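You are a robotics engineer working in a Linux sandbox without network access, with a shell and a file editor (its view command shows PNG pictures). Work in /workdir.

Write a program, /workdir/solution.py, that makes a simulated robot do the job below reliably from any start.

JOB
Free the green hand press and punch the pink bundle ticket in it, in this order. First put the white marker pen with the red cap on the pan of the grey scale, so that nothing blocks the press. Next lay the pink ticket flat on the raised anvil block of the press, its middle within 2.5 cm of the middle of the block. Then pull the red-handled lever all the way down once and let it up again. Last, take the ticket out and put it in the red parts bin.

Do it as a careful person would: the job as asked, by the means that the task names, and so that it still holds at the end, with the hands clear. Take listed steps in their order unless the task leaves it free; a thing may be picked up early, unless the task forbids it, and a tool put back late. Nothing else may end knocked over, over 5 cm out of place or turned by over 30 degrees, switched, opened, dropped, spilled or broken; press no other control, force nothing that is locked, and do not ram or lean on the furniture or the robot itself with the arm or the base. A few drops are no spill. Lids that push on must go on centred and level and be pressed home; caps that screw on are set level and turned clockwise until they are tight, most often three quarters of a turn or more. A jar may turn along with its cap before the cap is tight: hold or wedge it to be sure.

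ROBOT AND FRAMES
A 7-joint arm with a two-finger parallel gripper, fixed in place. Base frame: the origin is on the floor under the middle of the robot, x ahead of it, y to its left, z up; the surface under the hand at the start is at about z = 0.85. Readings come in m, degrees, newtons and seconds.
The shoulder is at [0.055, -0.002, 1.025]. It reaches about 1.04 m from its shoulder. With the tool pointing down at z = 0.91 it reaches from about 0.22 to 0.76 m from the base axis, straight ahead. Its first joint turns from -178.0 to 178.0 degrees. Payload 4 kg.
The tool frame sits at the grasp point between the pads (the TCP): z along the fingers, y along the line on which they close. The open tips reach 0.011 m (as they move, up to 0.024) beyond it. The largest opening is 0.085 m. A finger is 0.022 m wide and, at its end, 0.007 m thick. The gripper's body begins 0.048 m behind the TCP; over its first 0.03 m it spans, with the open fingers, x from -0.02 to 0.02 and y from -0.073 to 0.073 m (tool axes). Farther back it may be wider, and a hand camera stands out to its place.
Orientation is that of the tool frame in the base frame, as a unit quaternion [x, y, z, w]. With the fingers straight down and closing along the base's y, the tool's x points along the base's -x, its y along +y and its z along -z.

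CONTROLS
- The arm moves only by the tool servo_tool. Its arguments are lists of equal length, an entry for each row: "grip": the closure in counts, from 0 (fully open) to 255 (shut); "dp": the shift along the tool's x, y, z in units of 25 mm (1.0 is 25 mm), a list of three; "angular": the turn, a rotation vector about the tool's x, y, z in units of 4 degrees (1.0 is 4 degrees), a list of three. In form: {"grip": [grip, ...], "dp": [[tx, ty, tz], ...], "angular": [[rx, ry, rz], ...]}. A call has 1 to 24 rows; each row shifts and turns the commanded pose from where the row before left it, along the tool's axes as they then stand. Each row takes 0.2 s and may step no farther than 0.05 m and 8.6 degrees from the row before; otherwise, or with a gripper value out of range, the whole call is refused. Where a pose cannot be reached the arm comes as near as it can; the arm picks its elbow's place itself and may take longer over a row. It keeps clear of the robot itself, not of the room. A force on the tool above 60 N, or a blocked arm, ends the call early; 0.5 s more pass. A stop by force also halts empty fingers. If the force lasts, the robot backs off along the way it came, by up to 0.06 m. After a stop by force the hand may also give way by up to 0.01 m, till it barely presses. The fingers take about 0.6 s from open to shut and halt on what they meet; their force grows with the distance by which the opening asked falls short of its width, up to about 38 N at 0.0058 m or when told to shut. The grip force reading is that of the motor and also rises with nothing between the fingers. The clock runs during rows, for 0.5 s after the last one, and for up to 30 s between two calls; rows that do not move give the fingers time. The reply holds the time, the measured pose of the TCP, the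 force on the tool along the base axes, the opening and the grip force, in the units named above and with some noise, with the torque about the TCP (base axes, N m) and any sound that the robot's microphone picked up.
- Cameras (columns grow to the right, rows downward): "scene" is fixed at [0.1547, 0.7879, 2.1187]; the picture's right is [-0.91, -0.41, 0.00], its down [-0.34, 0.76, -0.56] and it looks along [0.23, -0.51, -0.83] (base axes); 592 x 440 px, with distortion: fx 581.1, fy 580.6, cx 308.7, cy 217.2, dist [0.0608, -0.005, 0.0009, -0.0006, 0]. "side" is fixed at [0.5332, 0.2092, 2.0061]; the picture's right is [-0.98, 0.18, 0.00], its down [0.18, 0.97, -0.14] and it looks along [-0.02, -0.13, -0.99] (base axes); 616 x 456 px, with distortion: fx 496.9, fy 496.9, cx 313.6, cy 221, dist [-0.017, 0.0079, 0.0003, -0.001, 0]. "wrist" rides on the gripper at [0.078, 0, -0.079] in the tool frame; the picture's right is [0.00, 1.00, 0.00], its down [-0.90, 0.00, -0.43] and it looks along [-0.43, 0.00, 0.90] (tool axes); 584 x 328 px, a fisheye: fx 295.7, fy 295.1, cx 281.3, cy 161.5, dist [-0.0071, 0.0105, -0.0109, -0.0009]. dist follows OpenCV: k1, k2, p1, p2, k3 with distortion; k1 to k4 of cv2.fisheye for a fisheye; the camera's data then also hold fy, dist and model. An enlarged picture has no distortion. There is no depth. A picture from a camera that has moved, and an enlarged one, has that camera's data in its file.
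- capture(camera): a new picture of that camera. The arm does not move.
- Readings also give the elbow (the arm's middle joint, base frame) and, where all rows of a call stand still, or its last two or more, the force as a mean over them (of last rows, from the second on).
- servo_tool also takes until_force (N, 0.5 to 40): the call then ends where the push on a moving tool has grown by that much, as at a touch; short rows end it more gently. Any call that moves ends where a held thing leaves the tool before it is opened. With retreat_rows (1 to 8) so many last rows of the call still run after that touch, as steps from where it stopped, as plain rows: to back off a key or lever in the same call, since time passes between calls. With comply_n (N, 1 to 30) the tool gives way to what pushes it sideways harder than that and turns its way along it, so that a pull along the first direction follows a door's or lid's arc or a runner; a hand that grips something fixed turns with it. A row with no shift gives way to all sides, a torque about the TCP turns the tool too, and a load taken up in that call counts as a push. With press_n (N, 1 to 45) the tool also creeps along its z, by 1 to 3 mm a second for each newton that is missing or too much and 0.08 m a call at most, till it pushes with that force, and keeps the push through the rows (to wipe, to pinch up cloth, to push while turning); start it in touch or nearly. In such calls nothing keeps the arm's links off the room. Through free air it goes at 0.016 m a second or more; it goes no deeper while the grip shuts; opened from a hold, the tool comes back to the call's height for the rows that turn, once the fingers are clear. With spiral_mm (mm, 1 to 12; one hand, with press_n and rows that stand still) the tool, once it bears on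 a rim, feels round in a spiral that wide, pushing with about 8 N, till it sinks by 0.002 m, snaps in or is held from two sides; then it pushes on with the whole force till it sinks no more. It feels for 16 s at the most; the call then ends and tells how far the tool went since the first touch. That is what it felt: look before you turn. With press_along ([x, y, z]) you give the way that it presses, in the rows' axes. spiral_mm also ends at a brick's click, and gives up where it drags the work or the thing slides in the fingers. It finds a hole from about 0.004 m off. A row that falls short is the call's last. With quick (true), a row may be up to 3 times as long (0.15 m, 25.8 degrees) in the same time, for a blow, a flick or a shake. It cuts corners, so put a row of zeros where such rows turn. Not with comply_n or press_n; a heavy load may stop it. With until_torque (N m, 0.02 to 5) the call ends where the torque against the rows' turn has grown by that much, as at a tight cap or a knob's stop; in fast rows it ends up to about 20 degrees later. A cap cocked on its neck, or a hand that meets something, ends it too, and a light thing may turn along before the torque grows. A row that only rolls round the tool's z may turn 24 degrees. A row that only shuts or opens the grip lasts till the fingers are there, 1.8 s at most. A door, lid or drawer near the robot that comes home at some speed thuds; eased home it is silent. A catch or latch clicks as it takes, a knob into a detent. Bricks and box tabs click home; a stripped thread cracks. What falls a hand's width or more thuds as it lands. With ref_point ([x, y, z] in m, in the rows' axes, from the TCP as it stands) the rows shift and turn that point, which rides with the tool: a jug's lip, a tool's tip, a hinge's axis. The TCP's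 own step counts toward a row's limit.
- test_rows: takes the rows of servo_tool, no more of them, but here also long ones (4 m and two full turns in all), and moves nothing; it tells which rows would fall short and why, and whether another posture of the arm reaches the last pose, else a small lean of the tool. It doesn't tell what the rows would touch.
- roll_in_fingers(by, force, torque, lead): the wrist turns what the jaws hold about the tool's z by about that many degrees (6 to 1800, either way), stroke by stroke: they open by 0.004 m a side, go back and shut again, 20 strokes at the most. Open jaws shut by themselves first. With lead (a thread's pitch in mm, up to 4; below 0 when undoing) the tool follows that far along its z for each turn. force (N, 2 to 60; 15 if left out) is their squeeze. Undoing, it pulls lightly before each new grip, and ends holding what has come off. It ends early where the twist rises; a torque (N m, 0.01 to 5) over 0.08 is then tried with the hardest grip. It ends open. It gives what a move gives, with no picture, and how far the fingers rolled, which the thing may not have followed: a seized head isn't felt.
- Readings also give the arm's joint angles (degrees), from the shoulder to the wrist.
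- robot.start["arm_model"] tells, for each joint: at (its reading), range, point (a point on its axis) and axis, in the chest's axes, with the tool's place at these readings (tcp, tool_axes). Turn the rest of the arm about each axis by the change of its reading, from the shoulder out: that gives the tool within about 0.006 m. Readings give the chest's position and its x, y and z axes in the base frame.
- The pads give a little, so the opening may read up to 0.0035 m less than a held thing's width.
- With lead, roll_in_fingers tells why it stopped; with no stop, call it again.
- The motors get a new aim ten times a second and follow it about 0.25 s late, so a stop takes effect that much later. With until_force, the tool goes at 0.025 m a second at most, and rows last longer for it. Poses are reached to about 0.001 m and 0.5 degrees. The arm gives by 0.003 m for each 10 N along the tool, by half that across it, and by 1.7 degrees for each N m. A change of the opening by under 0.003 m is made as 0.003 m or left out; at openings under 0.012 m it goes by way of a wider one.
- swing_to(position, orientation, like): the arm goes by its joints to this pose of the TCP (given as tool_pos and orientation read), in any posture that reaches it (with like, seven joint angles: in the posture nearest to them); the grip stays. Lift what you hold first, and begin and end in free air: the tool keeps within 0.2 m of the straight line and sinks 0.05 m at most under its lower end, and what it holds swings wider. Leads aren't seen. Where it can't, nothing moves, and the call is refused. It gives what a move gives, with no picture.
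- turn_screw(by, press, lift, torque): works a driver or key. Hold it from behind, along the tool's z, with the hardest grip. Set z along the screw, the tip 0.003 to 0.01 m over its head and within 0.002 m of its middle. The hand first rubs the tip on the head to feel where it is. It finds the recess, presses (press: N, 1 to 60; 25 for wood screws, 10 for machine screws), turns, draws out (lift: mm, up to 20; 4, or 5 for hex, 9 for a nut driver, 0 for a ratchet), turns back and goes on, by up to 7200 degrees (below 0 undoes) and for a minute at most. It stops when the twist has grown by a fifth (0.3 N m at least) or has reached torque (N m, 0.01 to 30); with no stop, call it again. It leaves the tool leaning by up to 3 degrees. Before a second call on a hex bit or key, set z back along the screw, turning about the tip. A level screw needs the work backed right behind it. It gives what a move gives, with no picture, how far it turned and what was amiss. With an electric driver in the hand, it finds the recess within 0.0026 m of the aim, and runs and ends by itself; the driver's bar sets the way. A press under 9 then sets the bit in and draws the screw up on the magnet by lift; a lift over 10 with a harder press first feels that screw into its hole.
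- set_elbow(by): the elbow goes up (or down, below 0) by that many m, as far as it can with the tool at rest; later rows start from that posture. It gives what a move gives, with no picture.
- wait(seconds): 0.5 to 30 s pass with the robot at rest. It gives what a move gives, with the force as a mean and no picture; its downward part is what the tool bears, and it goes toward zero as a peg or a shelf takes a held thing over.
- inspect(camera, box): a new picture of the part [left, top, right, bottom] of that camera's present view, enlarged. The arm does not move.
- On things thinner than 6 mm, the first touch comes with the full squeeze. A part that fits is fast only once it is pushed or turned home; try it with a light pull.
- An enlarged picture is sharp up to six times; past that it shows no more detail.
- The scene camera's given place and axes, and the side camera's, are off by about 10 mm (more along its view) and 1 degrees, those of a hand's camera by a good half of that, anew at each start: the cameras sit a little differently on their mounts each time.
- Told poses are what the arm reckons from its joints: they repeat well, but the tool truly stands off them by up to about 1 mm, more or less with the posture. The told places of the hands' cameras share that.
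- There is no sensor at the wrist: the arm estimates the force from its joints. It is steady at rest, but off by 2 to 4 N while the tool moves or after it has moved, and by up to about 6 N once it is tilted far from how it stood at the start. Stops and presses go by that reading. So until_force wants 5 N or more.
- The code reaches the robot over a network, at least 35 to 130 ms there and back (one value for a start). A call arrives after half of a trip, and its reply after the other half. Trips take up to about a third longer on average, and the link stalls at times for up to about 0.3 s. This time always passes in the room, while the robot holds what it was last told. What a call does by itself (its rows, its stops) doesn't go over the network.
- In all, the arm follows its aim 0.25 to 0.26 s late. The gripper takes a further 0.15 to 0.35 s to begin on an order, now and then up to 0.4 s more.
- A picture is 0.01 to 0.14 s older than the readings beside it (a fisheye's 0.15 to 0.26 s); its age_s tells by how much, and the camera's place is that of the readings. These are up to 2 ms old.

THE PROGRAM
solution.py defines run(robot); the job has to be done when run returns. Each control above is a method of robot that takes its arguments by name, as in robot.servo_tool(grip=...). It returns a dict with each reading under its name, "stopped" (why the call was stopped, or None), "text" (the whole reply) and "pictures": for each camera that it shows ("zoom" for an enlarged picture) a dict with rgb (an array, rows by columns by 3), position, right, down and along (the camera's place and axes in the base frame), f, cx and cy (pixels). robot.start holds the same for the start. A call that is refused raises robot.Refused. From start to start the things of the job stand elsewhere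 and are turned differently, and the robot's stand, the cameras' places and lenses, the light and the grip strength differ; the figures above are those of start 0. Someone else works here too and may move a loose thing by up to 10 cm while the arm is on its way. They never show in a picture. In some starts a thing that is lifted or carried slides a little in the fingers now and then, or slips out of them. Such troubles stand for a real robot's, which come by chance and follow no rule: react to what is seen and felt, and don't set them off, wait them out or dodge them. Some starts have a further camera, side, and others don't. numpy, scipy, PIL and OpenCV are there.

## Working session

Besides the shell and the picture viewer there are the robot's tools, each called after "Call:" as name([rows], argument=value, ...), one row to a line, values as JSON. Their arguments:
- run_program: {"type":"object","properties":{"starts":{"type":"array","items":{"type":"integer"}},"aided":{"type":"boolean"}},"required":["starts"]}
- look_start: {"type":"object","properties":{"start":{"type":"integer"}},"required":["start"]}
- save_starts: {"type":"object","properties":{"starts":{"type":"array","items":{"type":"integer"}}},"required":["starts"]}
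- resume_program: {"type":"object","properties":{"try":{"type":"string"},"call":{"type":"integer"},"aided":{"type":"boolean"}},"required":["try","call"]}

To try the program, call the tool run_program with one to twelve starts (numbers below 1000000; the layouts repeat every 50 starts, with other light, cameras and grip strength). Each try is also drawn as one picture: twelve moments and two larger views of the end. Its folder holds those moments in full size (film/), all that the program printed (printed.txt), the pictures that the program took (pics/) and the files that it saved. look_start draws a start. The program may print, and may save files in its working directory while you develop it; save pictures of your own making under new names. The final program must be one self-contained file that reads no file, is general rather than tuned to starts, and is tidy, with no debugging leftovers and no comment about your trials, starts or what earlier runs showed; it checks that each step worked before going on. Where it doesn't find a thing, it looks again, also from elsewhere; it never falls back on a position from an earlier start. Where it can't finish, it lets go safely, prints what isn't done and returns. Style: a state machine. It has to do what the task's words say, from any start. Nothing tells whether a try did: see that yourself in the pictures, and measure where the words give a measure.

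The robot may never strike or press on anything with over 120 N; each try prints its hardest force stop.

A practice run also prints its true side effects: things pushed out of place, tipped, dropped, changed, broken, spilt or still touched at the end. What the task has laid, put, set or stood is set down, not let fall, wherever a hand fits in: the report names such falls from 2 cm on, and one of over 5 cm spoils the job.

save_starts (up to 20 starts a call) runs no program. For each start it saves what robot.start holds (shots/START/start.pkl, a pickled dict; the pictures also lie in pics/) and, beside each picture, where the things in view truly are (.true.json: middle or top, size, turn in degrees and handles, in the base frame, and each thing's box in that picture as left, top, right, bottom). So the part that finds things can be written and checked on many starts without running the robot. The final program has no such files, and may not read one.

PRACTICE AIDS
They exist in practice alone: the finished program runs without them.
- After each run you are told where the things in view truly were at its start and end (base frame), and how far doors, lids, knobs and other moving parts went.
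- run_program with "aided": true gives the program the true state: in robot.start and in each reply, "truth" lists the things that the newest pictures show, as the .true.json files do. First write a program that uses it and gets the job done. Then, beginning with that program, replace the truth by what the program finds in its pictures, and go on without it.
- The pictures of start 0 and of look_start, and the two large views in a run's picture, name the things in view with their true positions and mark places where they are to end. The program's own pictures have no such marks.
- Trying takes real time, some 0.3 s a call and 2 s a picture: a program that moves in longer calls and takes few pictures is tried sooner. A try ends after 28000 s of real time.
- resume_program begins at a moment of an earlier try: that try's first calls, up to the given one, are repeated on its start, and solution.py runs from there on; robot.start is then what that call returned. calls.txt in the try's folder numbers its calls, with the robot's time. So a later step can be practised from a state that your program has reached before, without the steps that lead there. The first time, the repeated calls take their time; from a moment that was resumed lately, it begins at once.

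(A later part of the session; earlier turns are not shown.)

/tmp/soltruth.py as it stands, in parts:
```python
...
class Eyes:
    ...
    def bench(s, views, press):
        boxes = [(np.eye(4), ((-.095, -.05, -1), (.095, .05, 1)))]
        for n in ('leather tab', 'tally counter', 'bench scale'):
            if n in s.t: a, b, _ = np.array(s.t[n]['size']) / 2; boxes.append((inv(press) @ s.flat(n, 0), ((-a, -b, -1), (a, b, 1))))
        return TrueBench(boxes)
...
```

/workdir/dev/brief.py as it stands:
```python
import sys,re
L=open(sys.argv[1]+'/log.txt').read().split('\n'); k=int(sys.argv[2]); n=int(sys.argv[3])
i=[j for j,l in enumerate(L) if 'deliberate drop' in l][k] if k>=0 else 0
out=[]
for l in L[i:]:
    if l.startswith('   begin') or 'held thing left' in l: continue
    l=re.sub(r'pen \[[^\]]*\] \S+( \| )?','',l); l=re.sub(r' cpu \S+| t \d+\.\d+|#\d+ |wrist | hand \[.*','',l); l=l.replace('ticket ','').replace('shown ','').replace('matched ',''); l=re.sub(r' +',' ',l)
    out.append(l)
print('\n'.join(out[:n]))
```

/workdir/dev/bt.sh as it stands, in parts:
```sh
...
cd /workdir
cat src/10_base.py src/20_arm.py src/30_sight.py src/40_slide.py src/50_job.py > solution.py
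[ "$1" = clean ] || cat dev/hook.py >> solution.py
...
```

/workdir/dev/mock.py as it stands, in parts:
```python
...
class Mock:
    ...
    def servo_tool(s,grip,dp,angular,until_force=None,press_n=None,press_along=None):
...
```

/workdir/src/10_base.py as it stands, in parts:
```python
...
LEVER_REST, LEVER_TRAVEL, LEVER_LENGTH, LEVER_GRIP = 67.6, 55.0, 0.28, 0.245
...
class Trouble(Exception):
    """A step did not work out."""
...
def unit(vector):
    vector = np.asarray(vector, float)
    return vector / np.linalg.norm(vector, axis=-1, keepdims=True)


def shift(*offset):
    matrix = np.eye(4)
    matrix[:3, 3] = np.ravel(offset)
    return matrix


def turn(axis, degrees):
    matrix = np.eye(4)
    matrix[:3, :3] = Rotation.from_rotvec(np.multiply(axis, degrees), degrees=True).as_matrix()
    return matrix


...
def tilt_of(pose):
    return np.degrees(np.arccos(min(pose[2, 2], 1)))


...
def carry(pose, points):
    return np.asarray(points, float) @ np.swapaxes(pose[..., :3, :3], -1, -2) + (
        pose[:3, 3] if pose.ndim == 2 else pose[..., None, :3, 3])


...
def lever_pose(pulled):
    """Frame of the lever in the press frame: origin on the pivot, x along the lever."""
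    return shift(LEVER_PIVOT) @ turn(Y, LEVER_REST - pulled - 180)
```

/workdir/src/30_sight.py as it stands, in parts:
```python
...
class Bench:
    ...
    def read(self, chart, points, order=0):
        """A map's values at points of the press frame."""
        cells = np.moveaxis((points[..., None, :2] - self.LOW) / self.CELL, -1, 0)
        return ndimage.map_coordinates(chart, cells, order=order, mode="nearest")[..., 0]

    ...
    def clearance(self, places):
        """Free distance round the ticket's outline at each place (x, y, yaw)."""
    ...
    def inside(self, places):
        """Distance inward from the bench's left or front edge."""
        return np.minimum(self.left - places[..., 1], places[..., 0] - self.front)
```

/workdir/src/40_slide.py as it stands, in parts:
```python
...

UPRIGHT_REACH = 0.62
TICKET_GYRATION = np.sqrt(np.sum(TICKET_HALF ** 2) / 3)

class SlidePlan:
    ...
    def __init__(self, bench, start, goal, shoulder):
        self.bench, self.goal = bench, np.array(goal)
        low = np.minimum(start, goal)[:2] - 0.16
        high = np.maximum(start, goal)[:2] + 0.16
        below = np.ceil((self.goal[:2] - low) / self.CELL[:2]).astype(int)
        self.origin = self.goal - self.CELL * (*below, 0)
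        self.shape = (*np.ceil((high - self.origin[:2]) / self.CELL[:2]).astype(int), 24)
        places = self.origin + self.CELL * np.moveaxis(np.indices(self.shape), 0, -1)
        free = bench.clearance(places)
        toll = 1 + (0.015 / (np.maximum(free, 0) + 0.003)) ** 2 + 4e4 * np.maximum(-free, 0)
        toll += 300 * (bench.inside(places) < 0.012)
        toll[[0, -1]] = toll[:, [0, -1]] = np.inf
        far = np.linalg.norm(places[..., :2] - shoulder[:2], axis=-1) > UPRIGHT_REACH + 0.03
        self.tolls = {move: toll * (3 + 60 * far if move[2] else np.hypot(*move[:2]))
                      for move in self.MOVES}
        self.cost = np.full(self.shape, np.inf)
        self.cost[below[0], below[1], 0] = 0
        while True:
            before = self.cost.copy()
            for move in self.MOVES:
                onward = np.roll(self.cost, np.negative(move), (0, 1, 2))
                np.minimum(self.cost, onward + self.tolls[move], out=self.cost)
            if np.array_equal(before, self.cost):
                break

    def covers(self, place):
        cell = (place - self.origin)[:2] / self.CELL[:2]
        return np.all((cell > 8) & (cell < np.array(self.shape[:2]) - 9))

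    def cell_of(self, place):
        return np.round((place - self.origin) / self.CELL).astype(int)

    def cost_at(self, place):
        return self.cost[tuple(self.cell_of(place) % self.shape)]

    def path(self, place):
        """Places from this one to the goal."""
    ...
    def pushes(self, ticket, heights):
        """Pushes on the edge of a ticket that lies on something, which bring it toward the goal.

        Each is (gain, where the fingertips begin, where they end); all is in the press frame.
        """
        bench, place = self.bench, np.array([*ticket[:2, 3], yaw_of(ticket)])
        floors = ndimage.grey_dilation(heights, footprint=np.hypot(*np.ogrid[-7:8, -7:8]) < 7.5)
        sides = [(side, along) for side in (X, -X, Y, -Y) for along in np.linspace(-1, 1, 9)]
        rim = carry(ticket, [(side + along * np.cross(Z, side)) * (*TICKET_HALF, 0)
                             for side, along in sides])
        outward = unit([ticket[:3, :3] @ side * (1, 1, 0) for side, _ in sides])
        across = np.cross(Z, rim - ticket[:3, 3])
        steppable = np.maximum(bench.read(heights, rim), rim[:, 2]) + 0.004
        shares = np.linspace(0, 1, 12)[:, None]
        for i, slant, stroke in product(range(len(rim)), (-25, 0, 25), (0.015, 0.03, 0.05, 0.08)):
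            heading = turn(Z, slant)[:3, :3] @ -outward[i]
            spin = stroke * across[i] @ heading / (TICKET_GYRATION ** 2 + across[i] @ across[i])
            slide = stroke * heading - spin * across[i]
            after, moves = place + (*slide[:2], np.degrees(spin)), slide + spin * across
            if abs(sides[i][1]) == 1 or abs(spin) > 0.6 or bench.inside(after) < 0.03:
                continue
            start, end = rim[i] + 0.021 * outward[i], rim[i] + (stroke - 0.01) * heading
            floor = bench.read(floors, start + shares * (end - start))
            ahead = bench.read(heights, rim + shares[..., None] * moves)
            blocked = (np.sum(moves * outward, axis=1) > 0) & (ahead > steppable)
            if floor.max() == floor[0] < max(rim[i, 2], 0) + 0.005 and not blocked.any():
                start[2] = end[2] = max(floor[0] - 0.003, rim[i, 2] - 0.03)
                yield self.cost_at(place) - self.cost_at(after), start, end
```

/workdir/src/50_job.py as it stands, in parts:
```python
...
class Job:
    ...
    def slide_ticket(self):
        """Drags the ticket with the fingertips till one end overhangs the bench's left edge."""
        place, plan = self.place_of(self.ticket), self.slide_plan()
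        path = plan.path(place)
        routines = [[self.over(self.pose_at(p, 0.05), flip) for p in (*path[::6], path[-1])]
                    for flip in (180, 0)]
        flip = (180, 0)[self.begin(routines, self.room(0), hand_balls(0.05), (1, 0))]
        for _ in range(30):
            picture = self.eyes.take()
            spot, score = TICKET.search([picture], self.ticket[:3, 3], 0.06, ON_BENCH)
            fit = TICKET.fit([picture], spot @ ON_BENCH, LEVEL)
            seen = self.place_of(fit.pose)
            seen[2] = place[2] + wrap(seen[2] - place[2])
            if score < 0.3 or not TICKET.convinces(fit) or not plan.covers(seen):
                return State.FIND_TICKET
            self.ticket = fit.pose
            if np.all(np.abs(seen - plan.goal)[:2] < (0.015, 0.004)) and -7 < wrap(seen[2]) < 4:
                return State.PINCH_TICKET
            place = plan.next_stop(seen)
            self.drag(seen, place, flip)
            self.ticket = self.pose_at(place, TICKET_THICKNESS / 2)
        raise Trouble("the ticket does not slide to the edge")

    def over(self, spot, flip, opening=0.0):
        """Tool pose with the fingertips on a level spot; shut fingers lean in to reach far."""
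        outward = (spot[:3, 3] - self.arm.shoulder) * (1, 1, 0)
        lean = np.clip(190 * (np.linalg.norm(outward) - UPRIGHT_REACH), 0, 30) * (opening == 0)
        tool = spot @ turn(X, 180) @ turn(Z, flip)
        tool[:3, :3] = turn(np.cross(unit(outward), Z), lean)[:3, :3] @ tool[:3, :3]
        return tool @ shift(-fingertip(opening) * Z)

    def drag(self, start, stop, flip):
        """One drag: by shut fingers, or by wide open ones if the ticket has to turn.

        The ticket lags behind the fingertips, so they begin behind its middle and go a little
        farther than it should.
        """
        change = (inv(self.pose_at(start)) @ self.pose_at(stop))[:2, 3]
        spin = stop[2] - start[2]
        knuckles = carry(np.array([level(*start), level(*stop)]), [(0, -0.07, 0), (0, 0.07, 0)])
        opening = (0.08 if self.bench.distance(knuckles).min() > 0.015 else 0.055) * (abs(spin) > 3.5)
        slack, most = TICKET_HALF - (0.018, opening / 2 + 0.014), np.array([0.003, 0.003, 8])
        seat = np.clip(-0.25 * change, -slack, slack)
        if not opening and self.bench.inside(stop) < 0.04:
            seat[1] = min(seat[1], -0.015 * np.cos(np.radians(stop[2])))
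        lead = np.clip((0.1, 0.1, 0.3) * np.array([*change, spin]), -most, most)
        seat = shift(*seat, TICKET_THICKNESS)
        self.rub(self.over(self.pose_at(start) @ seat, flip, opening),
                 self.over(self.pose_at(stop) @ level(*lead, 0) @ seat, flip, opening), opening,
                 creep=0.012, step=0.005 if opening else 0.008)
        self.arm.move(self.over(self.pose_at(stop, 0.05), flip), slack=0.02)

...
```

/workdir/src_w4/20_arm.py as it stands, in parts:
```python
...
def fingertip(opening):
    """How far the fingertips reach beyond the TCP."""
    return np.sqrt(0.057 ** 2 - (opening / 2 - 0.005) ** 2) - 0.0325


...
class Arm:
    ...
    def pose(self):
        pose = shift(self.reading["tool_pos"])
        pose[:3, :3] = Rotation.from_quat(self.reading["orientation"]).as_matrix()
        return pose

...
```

View /workdir/dev/m1.png

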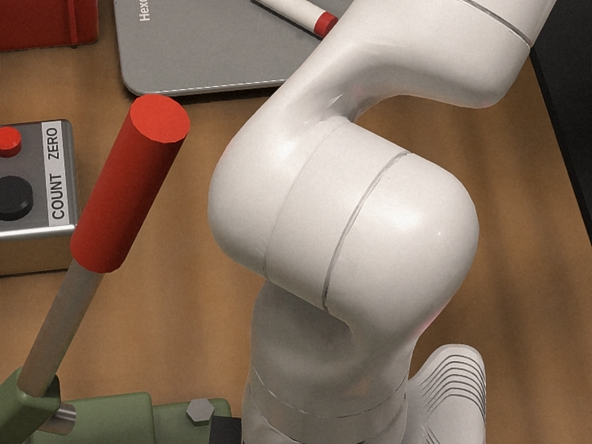

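```bash
cd /workdir && cat > solution.py <<'EOF'
def run(robot):
    import numpy as np
    from scipy.spatial.transform import Rotation as R
    s = robot.start
    print(s["text"][:330])
    M = R.from_quat(s["orientation"]).as_matrix()
    d = (M.T @ np.array([-0.049, 0.0224, 0]) / 7 / 0.025).tolist()
    r = robot.servo_tool(grip=[255]*10, dp=[[0,0,0]]*3+[d]*7, angular=[[0,0,-0.03]]*10, press_n=8, press_along=[0,0,1])
    print(r["text"][:600])
EOF
```

```text
(no output)
```

Call:
resume_program(try="016_start18", call=105)

```text
start 18: the program ran to its end; ended at 202 s after 1 calls; force stops 0; side effects: ticket is still touched; picture: runs/019_start18/film.png
truly, at the start (base frame, m): marker pen middle [0.523, 0.329, 0.907], turned 1.0 degrees; bench scale pan top [0.394, -0.03, 0.868], turned -90.0 degrees; bundle ticket middle [0.243, 0.4, 0.851], turned 90.0 degrees; snap press anvil top [0.541, 0.33, 0.89], turned -90.0 degrees; snap press lever middle [0.532, 0.33, 1.046], turned to -55.0 degrees (shut -55.0, open 0.0); packed bin middle [0.613, -0.08, 0.912], turned 90.0 degrees; bench scale middle [0.376, -0.03, 0.859], turned -90.0 degrees; bench scale tare button middle [0.29, -0.085, 0.869], slid to -0.0 (shut 0.0, open 0.002); zero key middle [0.562, 0.106, 0.897], slid to -0.0 (shut 0.0, open 0.005); leather tab middle [0.376, 0.17, 0.852], turned -90.0 degrees; count key middle [0.562, 0.149, 0.897], slid to -0.0 (shut 0.0, open 0.005); tally counter middle [0.556, 0.13, 0.871], turned -90.0 degrees; poly bag middle [0.349, -0.29, 0.85], its own corners [[0.276, -0.24, 0.85], [0.276, -0.34, 0.851], [0.416, -0.34, 0.85], [0.416, -0.24, 0.85]], 100% lying open; sealer arm middle [0.556, -0.336, 0.985], turned to -16.0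 degrees (shut -16.0, open 0.0)
truly, at the end (base frame, m): marker pen middle [0.39, -0.028, 0.877], turned -44.0 degrees; bench scale pan top [0.394, -0.03, 0.868], turned -90.0 degrees; bundle ticket middle [0.368, 0.428, 0.851], turned 76.0 degrees; snap press anvil top [0.541, 0.33, 0.89], turned -90.0 degrees; snap press lever middle [0.532, 0.33, 1.046], turned to -55.0 degrees (shut -55.0, open 0.0); packed bin middle [0.613, -0.08, 0.912], turned 90.0 degrees; leather tab middle [0.376, 0.17, 0.852], turned -90.0 degrees; count key middle [0.562, 0.149, 0.897], slid to -0.0 (shut 0.0, open 0.005); tally counter middle [0.556, 0.13, 0.871], turned -90.0 degrees; zero key middle [0.562, 0.106, 0.897], slid to -0.0 (shut 0.0, open 0.005); second left drawer unit drawer middle [0.463, 0.099, 0.585], slid to 0.0 (shut 0.0, open 0.475); bench scale middle [0.376, -0.03, 0.859], turned -90.0 degrees
truly, parts that move: snap press lever turns from -55 (shut) to 0 (open) degrees: -55 at the start, -55 to -55 on the way, -55 at the end; bench scale tare button slides from 0 (shut) to 2 (open) mm: -0 at the start, -0 to -0 on the way, -0 at the end; zero key slides from 0 (shut) to 5 (open) mm: -0 at the start, -0 to -0 on the way, -0 at the end; count key slides from 0 (shut) to 5 (open) mm: -0 at the start, -0 to -0 on the way, -0 at the end; sealer arm turns from -16 (shut) to 0 (open) degrees: -16 at the start, -16 to -16 on the way, -16 at the end; second left drawer unit drawer slides from 0 (shut) to 475 (open) mm: 0 at the start, 0 to 0 on the way, 0 at the end
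t: 199.4
tool_pos: [0.4185, 0.3931, 0.8764]
orientation: [0.119, 0.993, 0.001, -0.003]
wrist_force: [0.0, 0.0, -0.9]
torque: [0.08, -0.11, -0.1]
grip_width: 0.0
finger_force: 32.6
joint angles: [45.5, 39.2, -3.0, 82.6, 1.7, 58.3, 117.7]
elbow: [0.2499, 0.186, 1.351]
joints allow a turn about the tool's z of: [340.0, -100.0]
ches
t: 202.3
tool_pos: [0.3728, 0.4147, 0.8762]
orientation: [0.112, 0.994, 0.002, 0.001]
wrist_force: [3.5, -1.8, 8.0]
torque: [0.22, 0.02, 0.07]
grip_width: 0.0
finger_force: 31.1
joint angles: [50.6, 37.6, -3.7, 85.9, 2.7, 56.3, 112.1]
elbow: [0.227, 0.1952, 1.358]
joints allow a turn about the tool's z of: [340.0, -110.0]
chest position: [0.0, -0.0002, 1.0248]
chest axes: [[1.0, 0.0, 0.0], [0.0, 1.0, 0.0001], [0.0, -0.0001, 1.0]]
```

```bash
cd /workdir && python3 dev/brief.py runs/016_start18 1 140 | grep "drag\|go \|STATE\|TROUB" | cut -c1-90; python3 dev/brief.py runs/016_start18 2 80 | grep "drag\|go \|STATE\|TROUB"| cut -c1-90
```

```text
TROUBLE deliberate drop at [-162.8 -328.7] 0.14 56
STATE recover call 185
STATE find_call 186
STATE free_call 191
 go [-205 -386 57] [-204 -386 15] lean 20
 go [-204 -385 19] [-203 -346 19] lean 20
STATE find_call 197
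STATE free_call 204
 go [-153 -307 56] [-152 -307 15] lean 0
 go [-153 -307 18] [-152 -281 18] lean 0
STATE find_call 210
STATE slide_call 215
 drag 224 [-152. -234.4 -89.8] -> [-160. -233.5 -90. ]
 drag 232 [-159. -234.6 -89.9] -> [-170. -233.5 -90. ]
 drag 240 [-168.9 -234.4 -89.6] -> [-180. -233.5 -90. ]
 drag 248 [-176.9 -232.2 -90. ] -> [-185. -233.5 -90. ]
 drag 256 [-183.7 -233.1 -90. ] -> [-195. -233.5 -90. ]
 drag 264 [-193.4 -233.7 -89.9] -> [-205. -233.5 -90. ]
 drag 272 [-203.8 -232.4 -89.8] -> [-215. -233.5 -90. ]
 drag 280 [-214.2 -231.9 -89.1] -> [-225. -233.5 -90. ]
 drag 288 [-222.6 -233.9 -90.3] -> [-235. -233.5 -90. ]
 drag 296 [-234.7 -233. -89.1] -> [-245. -233.5 -90. ]
 drag 304 [-240.1 -232.9 -90.3] -> [-285. -153.5 -90. ]
 drag 312 [-286.2 -155. -89.9] -> [-285. -28.5 -90. ]
 drag 320 [-283.3 -32.6 -89.6] -> [-285. -8.5 -67.5]
 drag 328 [-282.8 -14.2 -71.2] -> [-285. -8.5 -52.5]
 drag 336 [-280.5 -12.2 -59.9] -> [-280. -3.5 -37.5]
 drag 344 [-278.5 -6. -41.8] -> [-250. 26.5 -22.5]
 drag 352 [-252.1 23.8 -20.4] -> [-220. 56.5 0. ]
 drag 360 [-220. 53.9 4.6] -> [-190. 86.5 0. ]
 drag 368 [-188.9 85.7 -1. ] -> [-175. 101.5 0. ]
STATE pinch_call 369
STATE bin_call 380 DROP
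TROUBLE deliberate drop at [ -29.1 -177.7] 0.12 42
STATE recover call 383
STATE find_call 384
STATE slide_call 391
 drag 403 [ -58.5 -134.8 -47.1] -> [ -70. -143.5 -30. ]
 drag 411 [ -66. -139.9 -32.4] -> [ -75. -143.5 -15. ]
 drag 419 [ -73.3 -142.3 -16.9] -> [ -85. -143.5 0. ]
TROUBLE deliberate drop at [ -29.1 -177.7] 0.12 42
STATE recover call 383
STATE find_call 384
STATE slide_call 391
 drag 403 [ -58.5 -134.8 -47.1] -> [ -70. -143.5 -30. ]
 drag 411 [ -66. -139.9 -32.4] -> [ -75. -143.5 -15. ]
 drag 419 [ -73.3 -142.3 -16.9] -> [ -85. -143.5 0. ]
 drag 427 [ -80.3 -143.1 -2.4] -> [ -90. -138.5 15. ]
 drag 436 [ -86.6 -138.7 12.5] -> [ -95. -133.5 30. ]
 drag 444 [ -90.1 -134.9 26.5] -> [-100. -118.5 37.5]
 drag 453 [ -96.2 -121.8 36.7] -> [-135. -73.5 37.5]
 drag 461 [-133.3 -73.8 37.9] -> [-185. -23.5 37.5]
 drag 469 [-184.4 -24.9 37.6] -> [-185. -18.5 15. ]
 drag 477 [-187.7 -23.4 24. ] -> [-190. 26.5 0. ]
 drag 485 [-189. 22.7 -4. ] -> [-175. 101.5 0. ]
 drag 493 [-173.4 92.3 -0.3] -> [-175. 101.5 0. ]
STATE pinch_call 494
STATE bin_call 505
STATE find_call 518
STATE find_pen call 521
```

```bash
cd /workdir && python3 - <<'EOF'
p='src/10_base.py'; s=open(p).read()
s=s.replace("np.arccos(min(pose[2, 2], 1))","np.arccos(np.clip(pose[2, 2], -1, 1))")
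open(p,'w').write(s)
p='src/40_slide.py'; s=open(p).read()
s=s.replace("UPRIGHT_REACH = 0.62\n","""# The hand can stand upright within this reach of the shoulder, and this far from the lever's tip.
UPRIGHT_REACH, LEVER_BERTH = 0.62, 0.115
LEVER_TIP = carry(lever_pose(0), LEVER_LENGTH * X)
""")
a=s.index("        free = bench.clearance(places)"); b=s.index("    def covers")
s=s[:a]+'''        self.free = bench.clearance(places)
        toll = (1 + (0.015 / (np.maximum(self.free, 0) + 0.003)) ** 2
                + 4e4 * np.maximum(-self.free, 0) + 300 * (bench.inside(places) < 0.012))
        toll[[0, -1]] = toll[:, [0, -1]] = np.inf
        reach, berth = (np.linalg.norm(places[..., :2] - point[:2], axis=-1)
                        for point in (shoulder, LEVER_TIP))
        leaning = (reach > UPRIGHT_REACH + 0.03) | (berth < LEVER_BERTH - 0.015)
        self.tolls = {move: toll * (3 + 60 * leaning if move[2] else np.hypot(*move[:2]))
                      for move in self.MOVES}
        cost = np.full(self.shape, np.inf)
        cost[below[0], below[1], 0] = 0
        self.cost = self.spread(cost, self.tolls)

    @staticmethod
    def spread(cost, tolls):
        """Lowers the cost of each place to that of its cheapest way on."""
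        before = None
        while not np.array_equal(before, cost):
            before = cost
            for move, toll in tolls.items():
                cost = np.minimum(cost, np.roll(cost, np.negative(move), (0, 1, 2)) + toll)
        return cost

'''+s[b:]
s=s.replace('''    def cost_at(self, place):
        return self.cost[tuple(self.cell_of(place) % self.shape)]

''','')
s=s.replace('''        shares = np.linspace(0, 1, 12)[:, None]
''','''        shares = np.linspace(0, 1, 12)[:, None]
        toll = np.where((self.free < 0) & np.isfinite(self.cost), 40, np.inf)
        cost = self.spread(self.cost, {move: toll * np.linalg.norm(move) for move in self.MOVES})
''')
s=s.replace('''                yield self.cost_at(place) - self.cost_at(after), start, end
''','''                now, then = (cost[tuple(self.cell_of(p) % self.shape)] for p in (place, after))
                yield now - then, start, end
''')
s=s.rstrip('\n')+'\n\n\n'
open(p,'w').write(s)
p='src/50_job.py'; s=open(p).read()
a=s.index("    def over(self"); b=s.index("    def drag(self")
s=s[:a]+'''    def over(self, spot, flip, opening=0.0):
        """Tool pose with the fingertips on a level spot.

        With shut fingers the hand leans toward the shoulder to reach far, and away from the lever.
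        """
        reach = (spot[:3, 3] - self.arm.shoulder) * (1, 1, 0)
        berth = (carry(self.press, LEVER_TIP) - spot[:3, 3]) * (1, 1, 0)
        lean = (unit(reach) * np.clip(190 * (np.linalg.norm(reach) - UPRIGHT_REACH), 0, 30)
                + unit(berth) * 190 * max(LEVER_BERTH - np.linalg.norm(berth), 0))
        tool = spot @ turn(X, 180) @ turn(Z, flip)
        tool[:3, :3] = turn(np.cross(lean, Z), opening == 0)[:3, :3] @ tool[:3, :3]
        return tool @ shift(-fingertip(opening) * Z)

'''+s[b:]
s=s.replace('''        path = plan.path(place)
        routines = [[self.over''','''        path = plan.path(place)
        if self.bench.clearance(path).min() < -0.02:
            raise Trouble("the ticket is hemmed in")
        routines = [[self.over''')
open(p,'w').write(s)
EOF
dev/bt.sh && cat dev/drops.py >> solution.py
```

```text
built
```

Call:
run_program(starts=[14,16,20,21,22,23,24,25], aided=true)

```text
start 14: the program ran to its end; ended at 587 s after 382 calls; force stops 0; side effects: none; picture: runs/020_start14/film.png
truly, at the start (base frame, m): marker pen middle [0.523, 0.379, 0.907], turned 1.0 degrees; bench scale pan top [0.394, 0.02, 0.868], turned -90.0 degrees; bundle ticket middle [0.322, 0.328, 0.851], turned 90.0 degrees; snap press anvil top [0.541, 0.38, 0.89], turned -90.0 degrees; snap press lever middle [0.532, 0.38, 1.046], turned to -55.0 degrees (shut -55.0, open 0.0); packed bin middle [0.613, -0.03, 0.912], turned 90.0 degrees; bench scale middle [0.376, 0.02, 0.859], turned -90.0 degrees; bench scale tare button middle [0.29, -0.035, 0.869], slid to -0.0 (shut 0.0, open 0.002); zero key middle [0.562, 0.156, 0.897], slid to -0.0 (shut 0.0, open 0.005); sealer arm middle [0.556, -0.286, 0.985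], turned to -16.0 degrees (shut -16.0, open 0.0); poly bag middle [0.349, -0.24, 0.85], its own corners [[0.276, -0.19, 0.85], [0.276, -0.29, 0.851], [0.416, -0.29, 0.85], [0.416, -0.19, 0.85]], 100% lying open; leather tab middle [0.376, 0.22, 0.852], turned -90.0 degrees; count key middle [0.562, 0.199, 0.897], slid to -0.0 (shut 0.0, open 0.005); tally counter middle [0.556, 0.18, 0.871], turned -90.0 degrees; bag sealer middle [0.556, -0.32, 0.9], turned -90.0 degrees
truly, at the end (base frame, m): marker pen middle [0.393, 0.021, 0.877], turned -43.0 degrees; bench scale pan top [0.394, 0.02, 0.868], turned -90.0 degrees; bundle ticket middle [0.616, -0.054, 0.855], turned -177.0 degrees; snap press anvil top [0.541, 0.38, 0.89], turned -90.0 degrees; snap press lever middle [0.532, 0.38, 1.046], turned to -55.0 degrees (shut -55.0, open 0.0); packed bin middle [0.613, -0.03, 0.913], turned 90.0 degrees; bench scale middle [0.376, 0.02, 0.859], turned -90.0 degrees; bench scale tare button middle [0.29, -0.035, 0.869], slid to -0.0 (shut 0.0, open 0.002); zero key middle [0.562, 0.156, 0.897], slid to -0.0 (shut 0.0, open 0.005); leather tab middle [0.375, 0.22, 0.852], turned -92.0 degrees; count key middle [0.562, 0.199, 0.897], slid to -0.0 (shut 0.0, open 0.005); tally counter middle [0.556, 0.18, 0.871], turned -90.0 degrees; poly bag middle [0.349, -0.24, 0.85], its own corners [[0.276, -0.19, 0.85], [0.276, -0.29, 0.851], [0.416, -0.29, 0.85], [0.416, -0.19, 0.85]], 100% lying open; sealer arm middle [0.556, -0.286, 0.985], turned to -16.0 degrees (shut -16.0, open 0.0)
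truly, parts that move: snap press lever turns from -55 (shut) to 0 (open) degrees: -55 at the start, -55 to 0 on the way, -55 at the end; bench scale tare button slides from 0 (shut) to 2 (open) mm: -0 at the start, -0 to -0 on the way, -0 at the end; zero key slides from 0 (shut) to 5 (open) mm: -0 at the start, -0 to -0 on the way, -0 at the end; sealer arm turns from -16 (shut) to 0 (open) degrees: -16 at the start, -16 to -16 on the way, -16 at the end; count key slides from 0 (shut) to 5 (open) mm: -0 at the start, -0 to -0 on the way, -0 at the end
LAY_TICKET: deliberate
BIN_TICKET: deliberate
BIN_TICKET: deliberate

start 16: the program ran to its end; ended at 845 s after 551 calls; force stops 0; side effects: none; picture: runs/020_start16/film.png
truly, at the start (base frame, m): marker pen middle [0.579, -0.523, 0.907], turned -89.0 degrees; bench scale pan top [0.22, -0.394, 0.868], turned 180.0 degrees; bundle ticket middle [0.65, -0.351, 0.851], turned 0.0 degrees; snap press anvil top [0.58, -0.541, 0.89], turned 180.0 degrees; snap press lever middle [0.58, -0.532, 1.046], turned to -55.0 degrees (shut -55.0, open 0.0); packed bin middle [0.029, -0.73, 0.912], turned 84.0 degrees
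truly, at the end (base frame, m): 
truly, parts that move: snap press lever turns from -55 (shut) to 0 (open) degrees: -55 at the start, -55 to -0 on the way, -55 at the end; count key slides from 0 (shut) to 5 (open) mm: -0 at the start, -0 to -0 on the way, -0 at the end; zero key slides from 0 (shut) to 5 (open) mm: -0 at the start, -0 to -0 on the way, -0 at the end; top left drawer unit drawer slides from 0 (shut) to 475 (open) mm: 0 at the start, 0 to 0 on the way, 0 at the end; bench scale tare button slides from 0 (shut) to 2 (open) mm: -0 at the start, -0 to -0 on the way, -0 at the end; sealer arm turns from -16 (shut) to 0 (open) degrees: -16 at the start, -16 to -16 on the way, -16 at the end; second left drawer unit drawer slides from 0 (shut) to 475 (open) mm: 0 at the start, 0 to 0 on the way, 0 at the end; third left drawer unit drawer slides from 0 (shut) to 475 (open) mm: -0 at the start, -0 to -0 on the way, -0 at the end
LAY_TICKET: deliberate
PINCH_TICKET: what the hand held slipped out of the fingers
BIN_TICKET: deliberate
FREE_TICKET: the ticket is hemmed in
BIN_TICKET: deliberate

start 20: the program ran to its end; ended at 1010 s after 678 calls; force stops 1, the hardest at 60 N; side effects: none; picture: runs/020_start20/film.png
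truly, at the start (base frame, m): marker pen middle [0.523, 0.329, 0.907], turned 1.0 degrees; bench scale pan top [0.394, -0.03, 0.868], turned -90.0 degrees; bundle ticket middle [0.447, 0.216, 0.851], turned 90.0 degrees; snap press anvil top [0.541, 0.33, 0.89], turned -90.0 degrees; snap press lever middle [0.532, 0.33, 1.046], turned to -55.0 degrees (shut -55.0, open 0.0); packed bin middle [0.613, -0.08, 0.912], turned 90.0 degrees; bench scale middle [0.376, -0.03, 0.859], turned -90.0 degrees; bench scale tare button middle [0.29, -0.085, 0.869], slid to -0.0 (shut 0.0, open 0.002); zero key middle [0.562, 0.106, 0.897], slid to -0.0 (shut 0.0, open 0.005); leather tab middle [0.376, 0.17, 0.852], turned -90.0 degrees; count key middle [0.562, 0.149, 0.897], slid to -0.0 (shut 0.0, open 0.005); tally counter middle [0.556, 0.13, 0.871], turned -90.0 degrees; poly bag middle [0.349, -0.29, 0.85], its own corners [[0.276, -0.24, 0.85], [0.276, -0.34, 0.851], [0.416, -0.34, 0.85], [0.416, -0.24, 0.85]], 100% lying open; sealer arm middle [0.556, -0.336, 0.985], turned to -16.0 degrees (shut -16.0, open 0.0); top left drawer unit drawer middle [0.463, 0.099, 0.729], slid to 0.0 (shut 0.0, open 0.475); bag sealer middle [0.556, -0.37, 0.9], turned -90.0 degrees
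truly, at the end (base frame, m): marker pen middle [0.388, -0.033, 0.876], turned -44.0 degrees; bench scale pan top [0.394, -0.03, 0.868], turned -90.0 degrees; bundle ticket middle [0.597, -0.105, 0.855], turned -178.0 degrees; snap press anvil top [0.541, 0.33, 0.89], turned -90.0 degrees; snap press lever middle [0.532, 0.33, 1.046], turned to -55.0 degrees (shut -55.0, open 0.0); packed bin middle [0.613, -0.08, 0.913], turned 90.0 degrees; bench scale middle [0.376, -0.03, 0.859], turned -90.0 degrees; bench scale tare button middle [0.29, -0.085, 0.869], slid to -0.0 (shut 0.0, open 0.002); zero key middle [0.566, 0.107, 0.897], slid to -0.0 (shut 0.0, open 0.005); leather tab middle [0.376, 0.171, 0.852], turned -90.0 degrees; count key middle [0.567, 0.15, 0.897], slid to -0.0 (shut 0.0, open 0.005); tally counter middle [0.56, 0.131, 0.871], turned -92.0 degrees; poly bag middle [0.349, -0.29, 0.85], its own corners [[0.276, -0.24, 0.85], [0.276, -0.34, 0.851], [0.416, -0.34, 0.85], [0.416, -0.24, 0.85]], 100% lying open; sealer arm middle [0.556, -0.336, 0.985], turned to -16.0 degrees (shut -16.0, open 0.0); top left drawer unit drawer middle [0.463, 0.099, 0.729], slid to 0.0 (shut 0.0, open 0.475)
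truly, parts that move: snap press lever turns from -55 (shut) to 0 (open) degrees: -55 at the start, -55 to 0 on the way, -55 at the end; bench scale tare button slides from 0 (shut) to 2 (open) mm: -0 at the start, -0 to -0 on the way, -0 at the end; zero key slides from 0 (shut) to 5 (open) mm: -0 at the start, -0 to -0 on the way, -0 at the end; count key slides from 0 (shut) to 5 (open) mm: -0 at the start, -0 to -0 on the way, -0 at the end; sealer arm turns from -16 (shut) to 0 (open) degrees: -16 at the start, -16 to -16 on the way, -16 at the end; top left drawer unit drawer slides from 0 (shut) to 475 (open) mm: 0 at the start, 0 to 0 on the way, 0 at the end; second left drawer unit drawer slides from 0 (shut) to 475 (open) mm: 0 at the start, 0 to 0 on the way, 0 at the end; third left drawer unit drawer slides from 0 (shut) to 475 (open) mm: -0 at the start, -0 to -0 on the way, -0 at the end
LAY_TICKET: deliberate
BIN_TICKET: deliberate
BIN_TICKET: deliberate

start 21: the program ran to its end; ended at 636 s after 383 calls; force stops 0; side effects: none; picture: runs/020_start21/film.png
truly, at the start (base frame, m): marker pen middle [0.573, 0.329, 0.907], turned 1.0 degrees; bench scale pan top [0.444, -0.03, 0.868], turned -90.0 degrees; bundle ticket middle [0.39, 0.314, 0.851], turned 90.0 degrees; snap press anvil top [0.591, 0.33, 0.89], turned -90.0 degrees; snap press lever middle [0.582, 0.33, 1.046], turned to -55.0 degrees (shut -55.0, open 0.0); packed bin middle [0.709, -0.113, 0.912], turned 93.0 degrees; bench scale tare button middle [0.34, -0.085, 0.869], slid to -0.0 (shut 0.0, open 0.002); bench scale middle [0.426, -0.03, 0.859], turned -90.0 degrees; leather tab middle [0.426, 0.17, 0.852], turned -90.0 degrees; zero key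 middle [0.612, 0.106, 0.897], slid to -0.0 (shut 0.0, open 0.005); poly bag middle [0.399, -0.29, 0.85], its own corners [[0.326, -0.24, 0.85], [0.326, -0.34, 0.851], [0.466, -0.34, 0.85], [0.466, -0.24, 0.85]], 100% lying open; count key middle [0.612, 0.149, 0.897], slid to -0.0 (shut 0.0, open 0.005); tally counter middle [0.606, 0.13, 0.871], turned -90.0 degrees; sealer arm middle [0.606, -0.336, 0.985], turned to -16.0 degrees (shut -16.0, open 0.0)
truly, at the end (base frame, m): marker pen middle [0.444, -0.028, 0.877], turned -135.0 degrees; bench scale pan top [0.444, -0.03, 0.868], turned -90.0 degrees; bundle ticket middle [0.704, -0.135, 0.855], turned 5.0 degrees; snap press anvil top [0.591, 0.33, 0.89], turned -90.0 degrees; snap press lever middle [0.582, 0.33, 1.046], turned to -55.0 degrees (shut -55.0, open 0.0); packed bin middle [0.71, -0.114, 0.913], turned 94.0 degrees; bench scale middle [0.426, -0.03, 0.859], turned -90.0 degrees; bench scale tare button middle [0.34, -0.085, 0.869], slid to -0.0 (shut 0.0, open 0.002); zero key middle [0.614, 0.106, 0.897], slid to -0.0 (shut 0.0, open 0.005); leather tab middle [0.426, 0.17, 0.852], turned -90.0 degrees; count key middle [0.615, 0.149, 0.897], slid to -0.0 (shut 0.0, open 0.005); tally counter middle [0.609, 0.13, 0.871], turned -92.0 degrees; poly bag middle [0.399, -0.29, 0.85], its own corners [[0.326, -0.24, 0.85], [0.326, -0.34, 0.851], [0.466, -0.34, 0.85], [0.466, -0.24, 0.85]], 100% lying open; sealer arm middle [0.606, -0.336, 0.985], turned to -16.0 degrees (shut -16.0, open 0.0)
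truly, parts that move: snap press lever turns from -55 (shut) to 0 (open) degrees: -55 at the start, -55 to 0 on the way, -55 at the end; bench scale tare button slides from 0 (shut) to 2 (open) mm: -0 at the start, -0 to -0 on the way, -0 at the end; zero key slides from 0 (shut) to 5 (open) mm: -0 at the start, -0 to -0 on the way, -0 at the end; count key slides from 0 (shut) to 5 (open) mm: -0 at the start, -0 to -0 on the way, -0 at the end; sealer arm turns from -16 (shut) to 0 (open) degrees: -16 at the start, -16 to -16 on the way, -16 at the end
LAY_TICKET: deliberate
BIN_TICKET: deliberate
BIN_TICKET: deliberate

start 22: the program ran to its end; ended at 757 s after 449 calls; force stops 0; side effects: none; picture: runs/020_start22/film.png
truly, at the start (base frame, m): marker pen middle [0.573, 0.379, 0.907], turned 1.0 degrees; bench scale pan top [0.444, 0.02, 0.868], turned -90.0 degrees; bundle ticket middle [0.428, 0.366, 0.851], turned 90.0 degrees; snap press anvil top [0.591, 0.38, 0.89], turned -90.0 degrees; snap press lever middle [0.582, 0.38, 1.046], turned to -55.0 degrees (shut -55.0, open 0.0); packed bin middle [0.763, -0.118, 0.912], turned -1.0 degrees; bench scale tare button middle [0.34, -0.035, 0.869], slid to -0.0 (shut 0.0, open 0.002); bench scale middle [0.426, 0.02, 0.859], turned -90.0 degrees; poly bag middle [0.399, -0.24, 0.85], its own corners [[0.326, -0.19, 0.85], [0.326, -0.29, 0.851], [0.466, -0.29, 0.85], [0.466, -0.19, 0.85]], 100% lying open; sealer arm middle [0.606, -0.286, 0.985], turned to -16.0 degrees (shut -16.0, open 0.0); leather tab middle [0.426, 0.22, 0.852], turned -90.0 degrees; zero key middle [0.612, 0.156, 0.897], slid to -0.0 (shut 0.0, open 0.005); count key middle [0.612, 0.199, 0.897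], slid to -0.0 (shut 0.0, open 0.005); tally counter middle [0.606, 0.18, 0.871], turned -90.0 degrees; poly bag middle [0.399, -0.365, 0.85], its own corners [[0.326, -0.315, 0.85], [0.326, -0.415, 0.851], [0.466, -0.415, 0.85], [0.466, -0.315, 0.85]], 100% lying open; bag sealer middle [0.606, -0.32, 0.9], turned -90.0 degrees
truly, at the end (base frame, m): marker pen middle [0.446, 0.023, 0.877], turned -135.0 degrees; bench scale pan top [0.444, 0.02, 0.868], turned -90.0 degrees; bundle ticket middle [0.793, -0.123, 0.855], turned 88.0 degrees; snap press anvil top [0.591, 0.38, 0.89], turned -90.0 degrees; snap press lever middle [0.582, 0.38, 1.046], turned to -55.0 degrees (shut -55.0, open 0.0); packed bin middle [0.764, -0.118, 0.913], turned -1.0 degrees; bench scale middle [0.426, 0.02, 0.859], turned -90.0 degrees; bench scale tare button middle [0.34, -0.035, 0.869], slid to -0.0 (shut 0.0, open 0.002); zero key middle [0.612, 0.156, 0.897], slid to -0.0 (shut 0.0, open 0.005); leather tab middle [0.426, 0.22, 0.852], turned -90.0 degrees; count key middle [0.612, 0.199, 0.897], slid to -0.0 (shut 0.0, open 0.005); tally counter middle [0.606, 0.18, 0.871], turned -90.0 degrees; poly bag middle [0.399, -0.24, 0.85], its own corners [[0.326, -0.19, 0.85], [0.326, -0.29, 0.851], [0.466, -0.29, 0.85], [0.466, -0.19, 0.85]], 100% lying open; sealer arm middle [0.606, -0.286, 0.985], turned to -16.0 degrees (shut -16.0, open 0.0); parts scoop middle [0.786, 0.16, 0.871], turned -90.0 degrees
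truly, parts that move: snap press lever turns from -55 (shut) to 0 (open) degrees: -55 at the start, -55 to 0 on the way, -55 at the end; bench scale tare button slides from 0 (shut) to 2 (open) mm: -0 at the start, -0 to -0 on the way, -0 at the end; sealer arm turns from -16 (shut) to 0 (open) degrees: -16 at the start, -16 to -16 on the way, -16 at the end; zero key slides from 0 (shut) to 5 (open) mm: -0 at the start, -0 to -0 on the way, -0 at the end; count key slides from 0 (shut) to 5 (open) mm: -0 at the start, -0 to -0 on the way, -0 at the end; second left drawer unit drawer slides from 0 (shut) to 475 (open) mm: 0 at the start, 0 to 0 on the way, 0 at the end
LAY_TICKET: deliberate
BIN_TICKET: deliberate
BIN_TICKET: deliberate

start 23: the program ran to its end; ended at 1262 s after 678 calls; force stops 0; side effects: none; picture: runs/020_start23/film.png
truly, at the start (base frame, m): marker pen middle [0.429, -0.473, 0.907], turned -89.0 degrees; bench scale pan top [0.07, -0.344, 0.868], turned 180.0 degrees; bundle ticket middle [0.351, -0.256, 0.851], turned 0.0 degrees; snap press anvil top [0.43, -0.491, 0.89], turned 180.0 degrees; snap press lever middle [0.43, -0.482, 1.046], turned to -55.0 degrees (shut -55.0, open 0.0); packed bin middle [0.039, -0.55, 0.912], turned -94.0 degrees; leather tab middle [0.27, -0.326, 0.852], turned -180.0 degrees
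truly, at the end (base frame, m): 
truly, parts that move: snap press lever turns from -55 (shut) to 0 (open) degrees: -55 at the start, -55 to 0 on the way, -55 at the end; count key slides from 0 (shut) to 5 (open) mm: -0 at the start, -0 to -0 on the way, -0 at the end; zero key slides from 0 (shut) to 5 (open) mm: -0 at the start, -0 to -0 on the way, -0 at the end; bench scale tare button slides from 0 (shut) to 2 (open) mm: -0 at the start, -0 to -0 on the way, -0 at the end; top left drawer unit drawer slides from 0 (shut) to 475 (open) mm: 0 at the start, 0 to 0 on the way, 0 at the end; sealer arm turns from -16 (shut) to 0 (open) degrees: -16 at the start, -16 to -16 on the way, -16 at the end; second left drawer unit drawer slides from 0 (shut) to 475 (open) mm: 0 at the start, 0 to 0 on the way, 0 at the end; third left drawer unit drawer slides from 0 (shut) to 475 (open) mm: -0 at the start, -0 to -0 on the way, -0 at the end
LAY_TICKET: deliberate
BIN_TICKET: deliberate
BIN_TICKET: deliberate

start 24: the program ran to its end; ended at 713 s after 364 calls; force stops 0; side effects: none; picture: runs/020_start24/film.png
truly, at the start (base frame, m): marker pen middle [0.573, 0.329, 0.907], turned 1.0 degrees; bench scale pan top [0.444, -0.03, 0.868], turned -90.0 degrees; bundle ticket middle [0.416, 0.379, 0.851], turned 90.0 degrees; snap press anvil top [0.591, 0.33, 0.89], turned -90.0 degrees; snap press lever middle [0.582, 0.33, 1.046], turned to -55.0 degrees (shut -55.0, open 0.0); packed bin middle [0.663, -0.08, 0.912], turned 90.0 degrees; bench scale tare button middle [0.34, -0.085, 0.869], slid to -0.0 (shut 0.0, open 0.002); bench scale middle [0.426, -0.03, 0.859], turned -90.0 degrees; leather tab middle [0.426, 0.17,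 0.852], turned -90.0 degrees; zero key middle [0.612, 0.106, 0.897], slid to -0.0 (shut 0.0, open 0.005); poly bag middle [0.399, -0.29, 0.85], its own corners [[0.326, -0.24, 0.85], [0.326, -0.34, 0.851], [0.466, -0.34, 0.85], [0.466, -0.24, 0.85]], 100% lying open; count key middle [0.612, 0.149, 0.897], slid to -0.0 (shut 0.0, open 0.005); tally counter middle [0.606, 0.13, 0.871], turned -90.0 degrees; sealer arm middle [0.606, -0.336, 0.985], turned to -16.0 degrees (shut -16.0, open 0.0); top left drawer unit drawer middle [0.513, 0.099, 0.729], slid to 0.0 (shut 0.0, open 0.475)
truly, at the end (base frame, m): marker pen middle [0.44, -0.031, 0.876], turned -44.0 degrees; bench scale pan top [0.444, -0.03, 0.868], turned -90.0 degrees; bundle ticket middle [0.664, -0.104, 0.855], turned -177.0 degrees; snap press anvil top [0.591, 0.33, 0.89], turned -90.0 degrees; snap press lever middle [0.582, 0.33, 1.046], turned to -55.0 degrees (shut -55.0, open 0.0); packed bin middle [0.663, -0.08, 0.913], turned 90.0 degrees; bench scale middle [0.426, -0.03, 0.859], turned -90.0 degrees; bench scale tare button middle [0.34, -0.085, 0.869], slid to -0.0 (shut 0.0, open 0.002); zero key middle [0.612, 0.106, 0.897], slid to -0.0 (shut 0.0, open 0.005); leather tab middle [0.427, 0.196, 0.852], turned -98.0 degrees; count key middle [0.612, 0.149, 0.897], slid to -0.0 (shut 0.0, open 0.005); tally counter middle [0.606, 0.13, 0.871], turned -90.0 degrees; poly bag middle [0.399, -0.29, 0.85], its own corners [[0.326, -0.24, 0.85], [0.326, -0.34, 0.851], [0.466, -0.34, 0.85], [0.466, -0.24, 0.85]], 100% lying open; sealer arm middle [0.606, -0.336, 0.985], turned to -16.0 degrees (shut -16.0, open 0.0); top left drawer unit drawer middle [0.513, 0.099, 0.729], slid to 0.0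 (shut 0.0, open 0.475)
truly, parts that move: snap press lever turns from -55 (shut) to 0 (open) degrees: -55 at the start, -55 to 0 on the way, -55 at the end; bench scale tare button slides from 0 (shut) to 2 (open) mm: -0 at the start, -0 to -0 on the way, -0 at the end; zero key slides from 0 (shut) to 5 (open) mm: -0 at the start, -0 to -0 on the way, -0 at the end; count key slides from 0 (shut) to 5 (open) mm: -0 at the start, -0 to -0 on the way, -0 at the end; sealer arm turns from -16 (shut) to 0 (open) degrees: -16 at the start, -16 to -16 on the way, -16 at the end; top left drawer unit drawer slides from 0 (shut) to 475 (open) mm: 0 at the start, 0 to 0 on the way, 0 at the end; second left drawer unit drawer slides from 0 (shut) to 475 (open) mm: 0 at the start, 0 to 0 on the way, 0 at the end; third left drawer unit drawer slides from 0 (shut) to 475 (open) mm: -0 at the start, -0 to -0 on the way, -0 at the end
LAY_TICKET: deliberate
BIN_TICKET: deliberate
BIN_TICKET: deliberate

start 25: the program ran to its end; ended at 414 s after 234 calls; force stops 0; side effects: ticket was dropped, not set down; bundle ticket was let fall 9 cm into its place; picture: runs/020_start25/film.png
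truly, at the start (base frame, m): marker pen middle [0.523, 0.429, 0.907], turned 1.0 degrees; bench scale pan top [0.394, 0.07, 0.868], turned -90.0 degrees; bundle ticket middle [0.321, 0.316, 0.851], turned 90.0 degrees; snap press anvil top [0.541, 0.43, 0.89], turned -90.0 degrees; snap press lever middle [0.532, 0.43, 1.046], turned to -55.0 degrees (shut -55.0, open 0.0); packed bin middle [0.676, -0.003, 0.912], turned 92.0 degrees; bench scale tare button middle [0.29, 0.015, 0.869], slid to -0.0 (shut 0.0, open 0.002); bench scale middle [0.376, 0.07, 0.859], turned -90.0 degrees; sealer arm middle [0.556, -0.236, 0.985], turned to -16.0 degrees (shut -16.0, open 0.0); poly bag middle [0.349, -0.19, 0.85], its own corners [[0.276, -0.14, 0.85], [0.276, -0.24, 0.851], [0.416, -0.24, 0.85], [0.416, -0.14, 0.85]], 100% lying open; zero key middle [0.562, 0.206, 0.897], slid to -0.0 (shut 0.0, open 0.005); leather tab middle [0.376, 0.27, 0.852], turned -90.0 degrees; count key middle [0.562, 0.249, 0.897], slid to -0.0 (shut 0.0, open 0.005); tally counter middle [0.556, 0.23, 0.871], turned -90.0 degrees; bag sealer middle [0.556, -0.27, 0.9], turned -90.0 degrees; poly bag middle [0.349, -0.315, 0.85], its own corners [[0.276, -0.265, 0.85], [0.276, -0.365, 0.851], [0.416, -0.365, 0.85], [0.416, -0.265, 0.85]], 100% lying open
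truly, at the end (base frame, m): marker pen middle [0.396, 0.073, 0.877], turned -135.0 degrees; bench scale pan top [0.394, 0.07, 0.868], turned -90.0 degrees; bundle ticket middle [0.374, 0.148, 0.869], turned 31.0 degrees; snap press anvil top [0.541, 0.43, 0.89], turned -90.0 degrees; snap press lever middle [0.532, 0.43, 1.046], turned to -55.0 degrees (shut -55.0, open 0.0); packed bin middle [0.676, -0.003, 0.912], turned 92.0 degrees; bench scale middle [0.376, 0.07, 0.859], turned -90.0 degrees; zero key middle [0.562, 0.206, 0.897], slid to -0.0 (shut 0.0, open 0.005); leather tab middle [0.376, 0.27, 0.852], turned -90.0 degrees; count key middle [0.562, 0.249, 0.897], slid to -0.0 (shut 0.0, open 0.005); tally counter middle [0.556, 0.23, 0.871], turned -90.0 degrees; bench scale tare button middle [0.29, 0.015, 0.869], slid to -0.0 (shut 0.0, open 0.002); parts scoop middle [0.736, 0.21, 0.871], turned -90.0 degrees; poly bag middle [0.349, -0.19, 0.85], its own corners [[0.276, -0.14, 0.85], [0.276, -0.24, 0.851], [0.416, -0.24, 0.85], [0.416, -0.14, 0.85]], 100% lying open; sealer arm middle [0.556, -0.236, 0.985], turned to -16.0 degrees (shut -16.0, open 0.0)
truly, parts that move: snap press lever turns from -55 (shut) to 0 (open) degrees: -55 at the start, -55 to 0 on the way, -55 at the end; bench scale tare button slides from 0 (shut) to 2 (open) mm: -0 at the start, -0 to -0 on the way, -0 at the end; sealer arm turns from -16 (shut) to 0 (open) degrees: -16 at the start, -16 to -16 on the way, -16 at the end; zero key slides from 0 (shut) to 5 (open) mm: -0 at the start, -0 to -0 on the way, -0 at the end; count key slides from 0 (shut) to 5 (open) mm: -0 at the start, -0 to -0 on the way, -0 at the end
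LAY_TICKET: deliberate
BIN_TICKET: deliberate
FREE_TICKET: the ticket is hemmed in
FREE_TICKET: the ticket is hemmed in
FREE_TICKET: the ticket is hemmed in
FREE_TICKET: the ticket is hemmed in
FREE_TICKET: the ticket is hemmed in
FREE_TICKET: the ticket is hemmed in
FREE_TICKET: the ticket is hemmed in
Not done: the ticket is not in the bin
```

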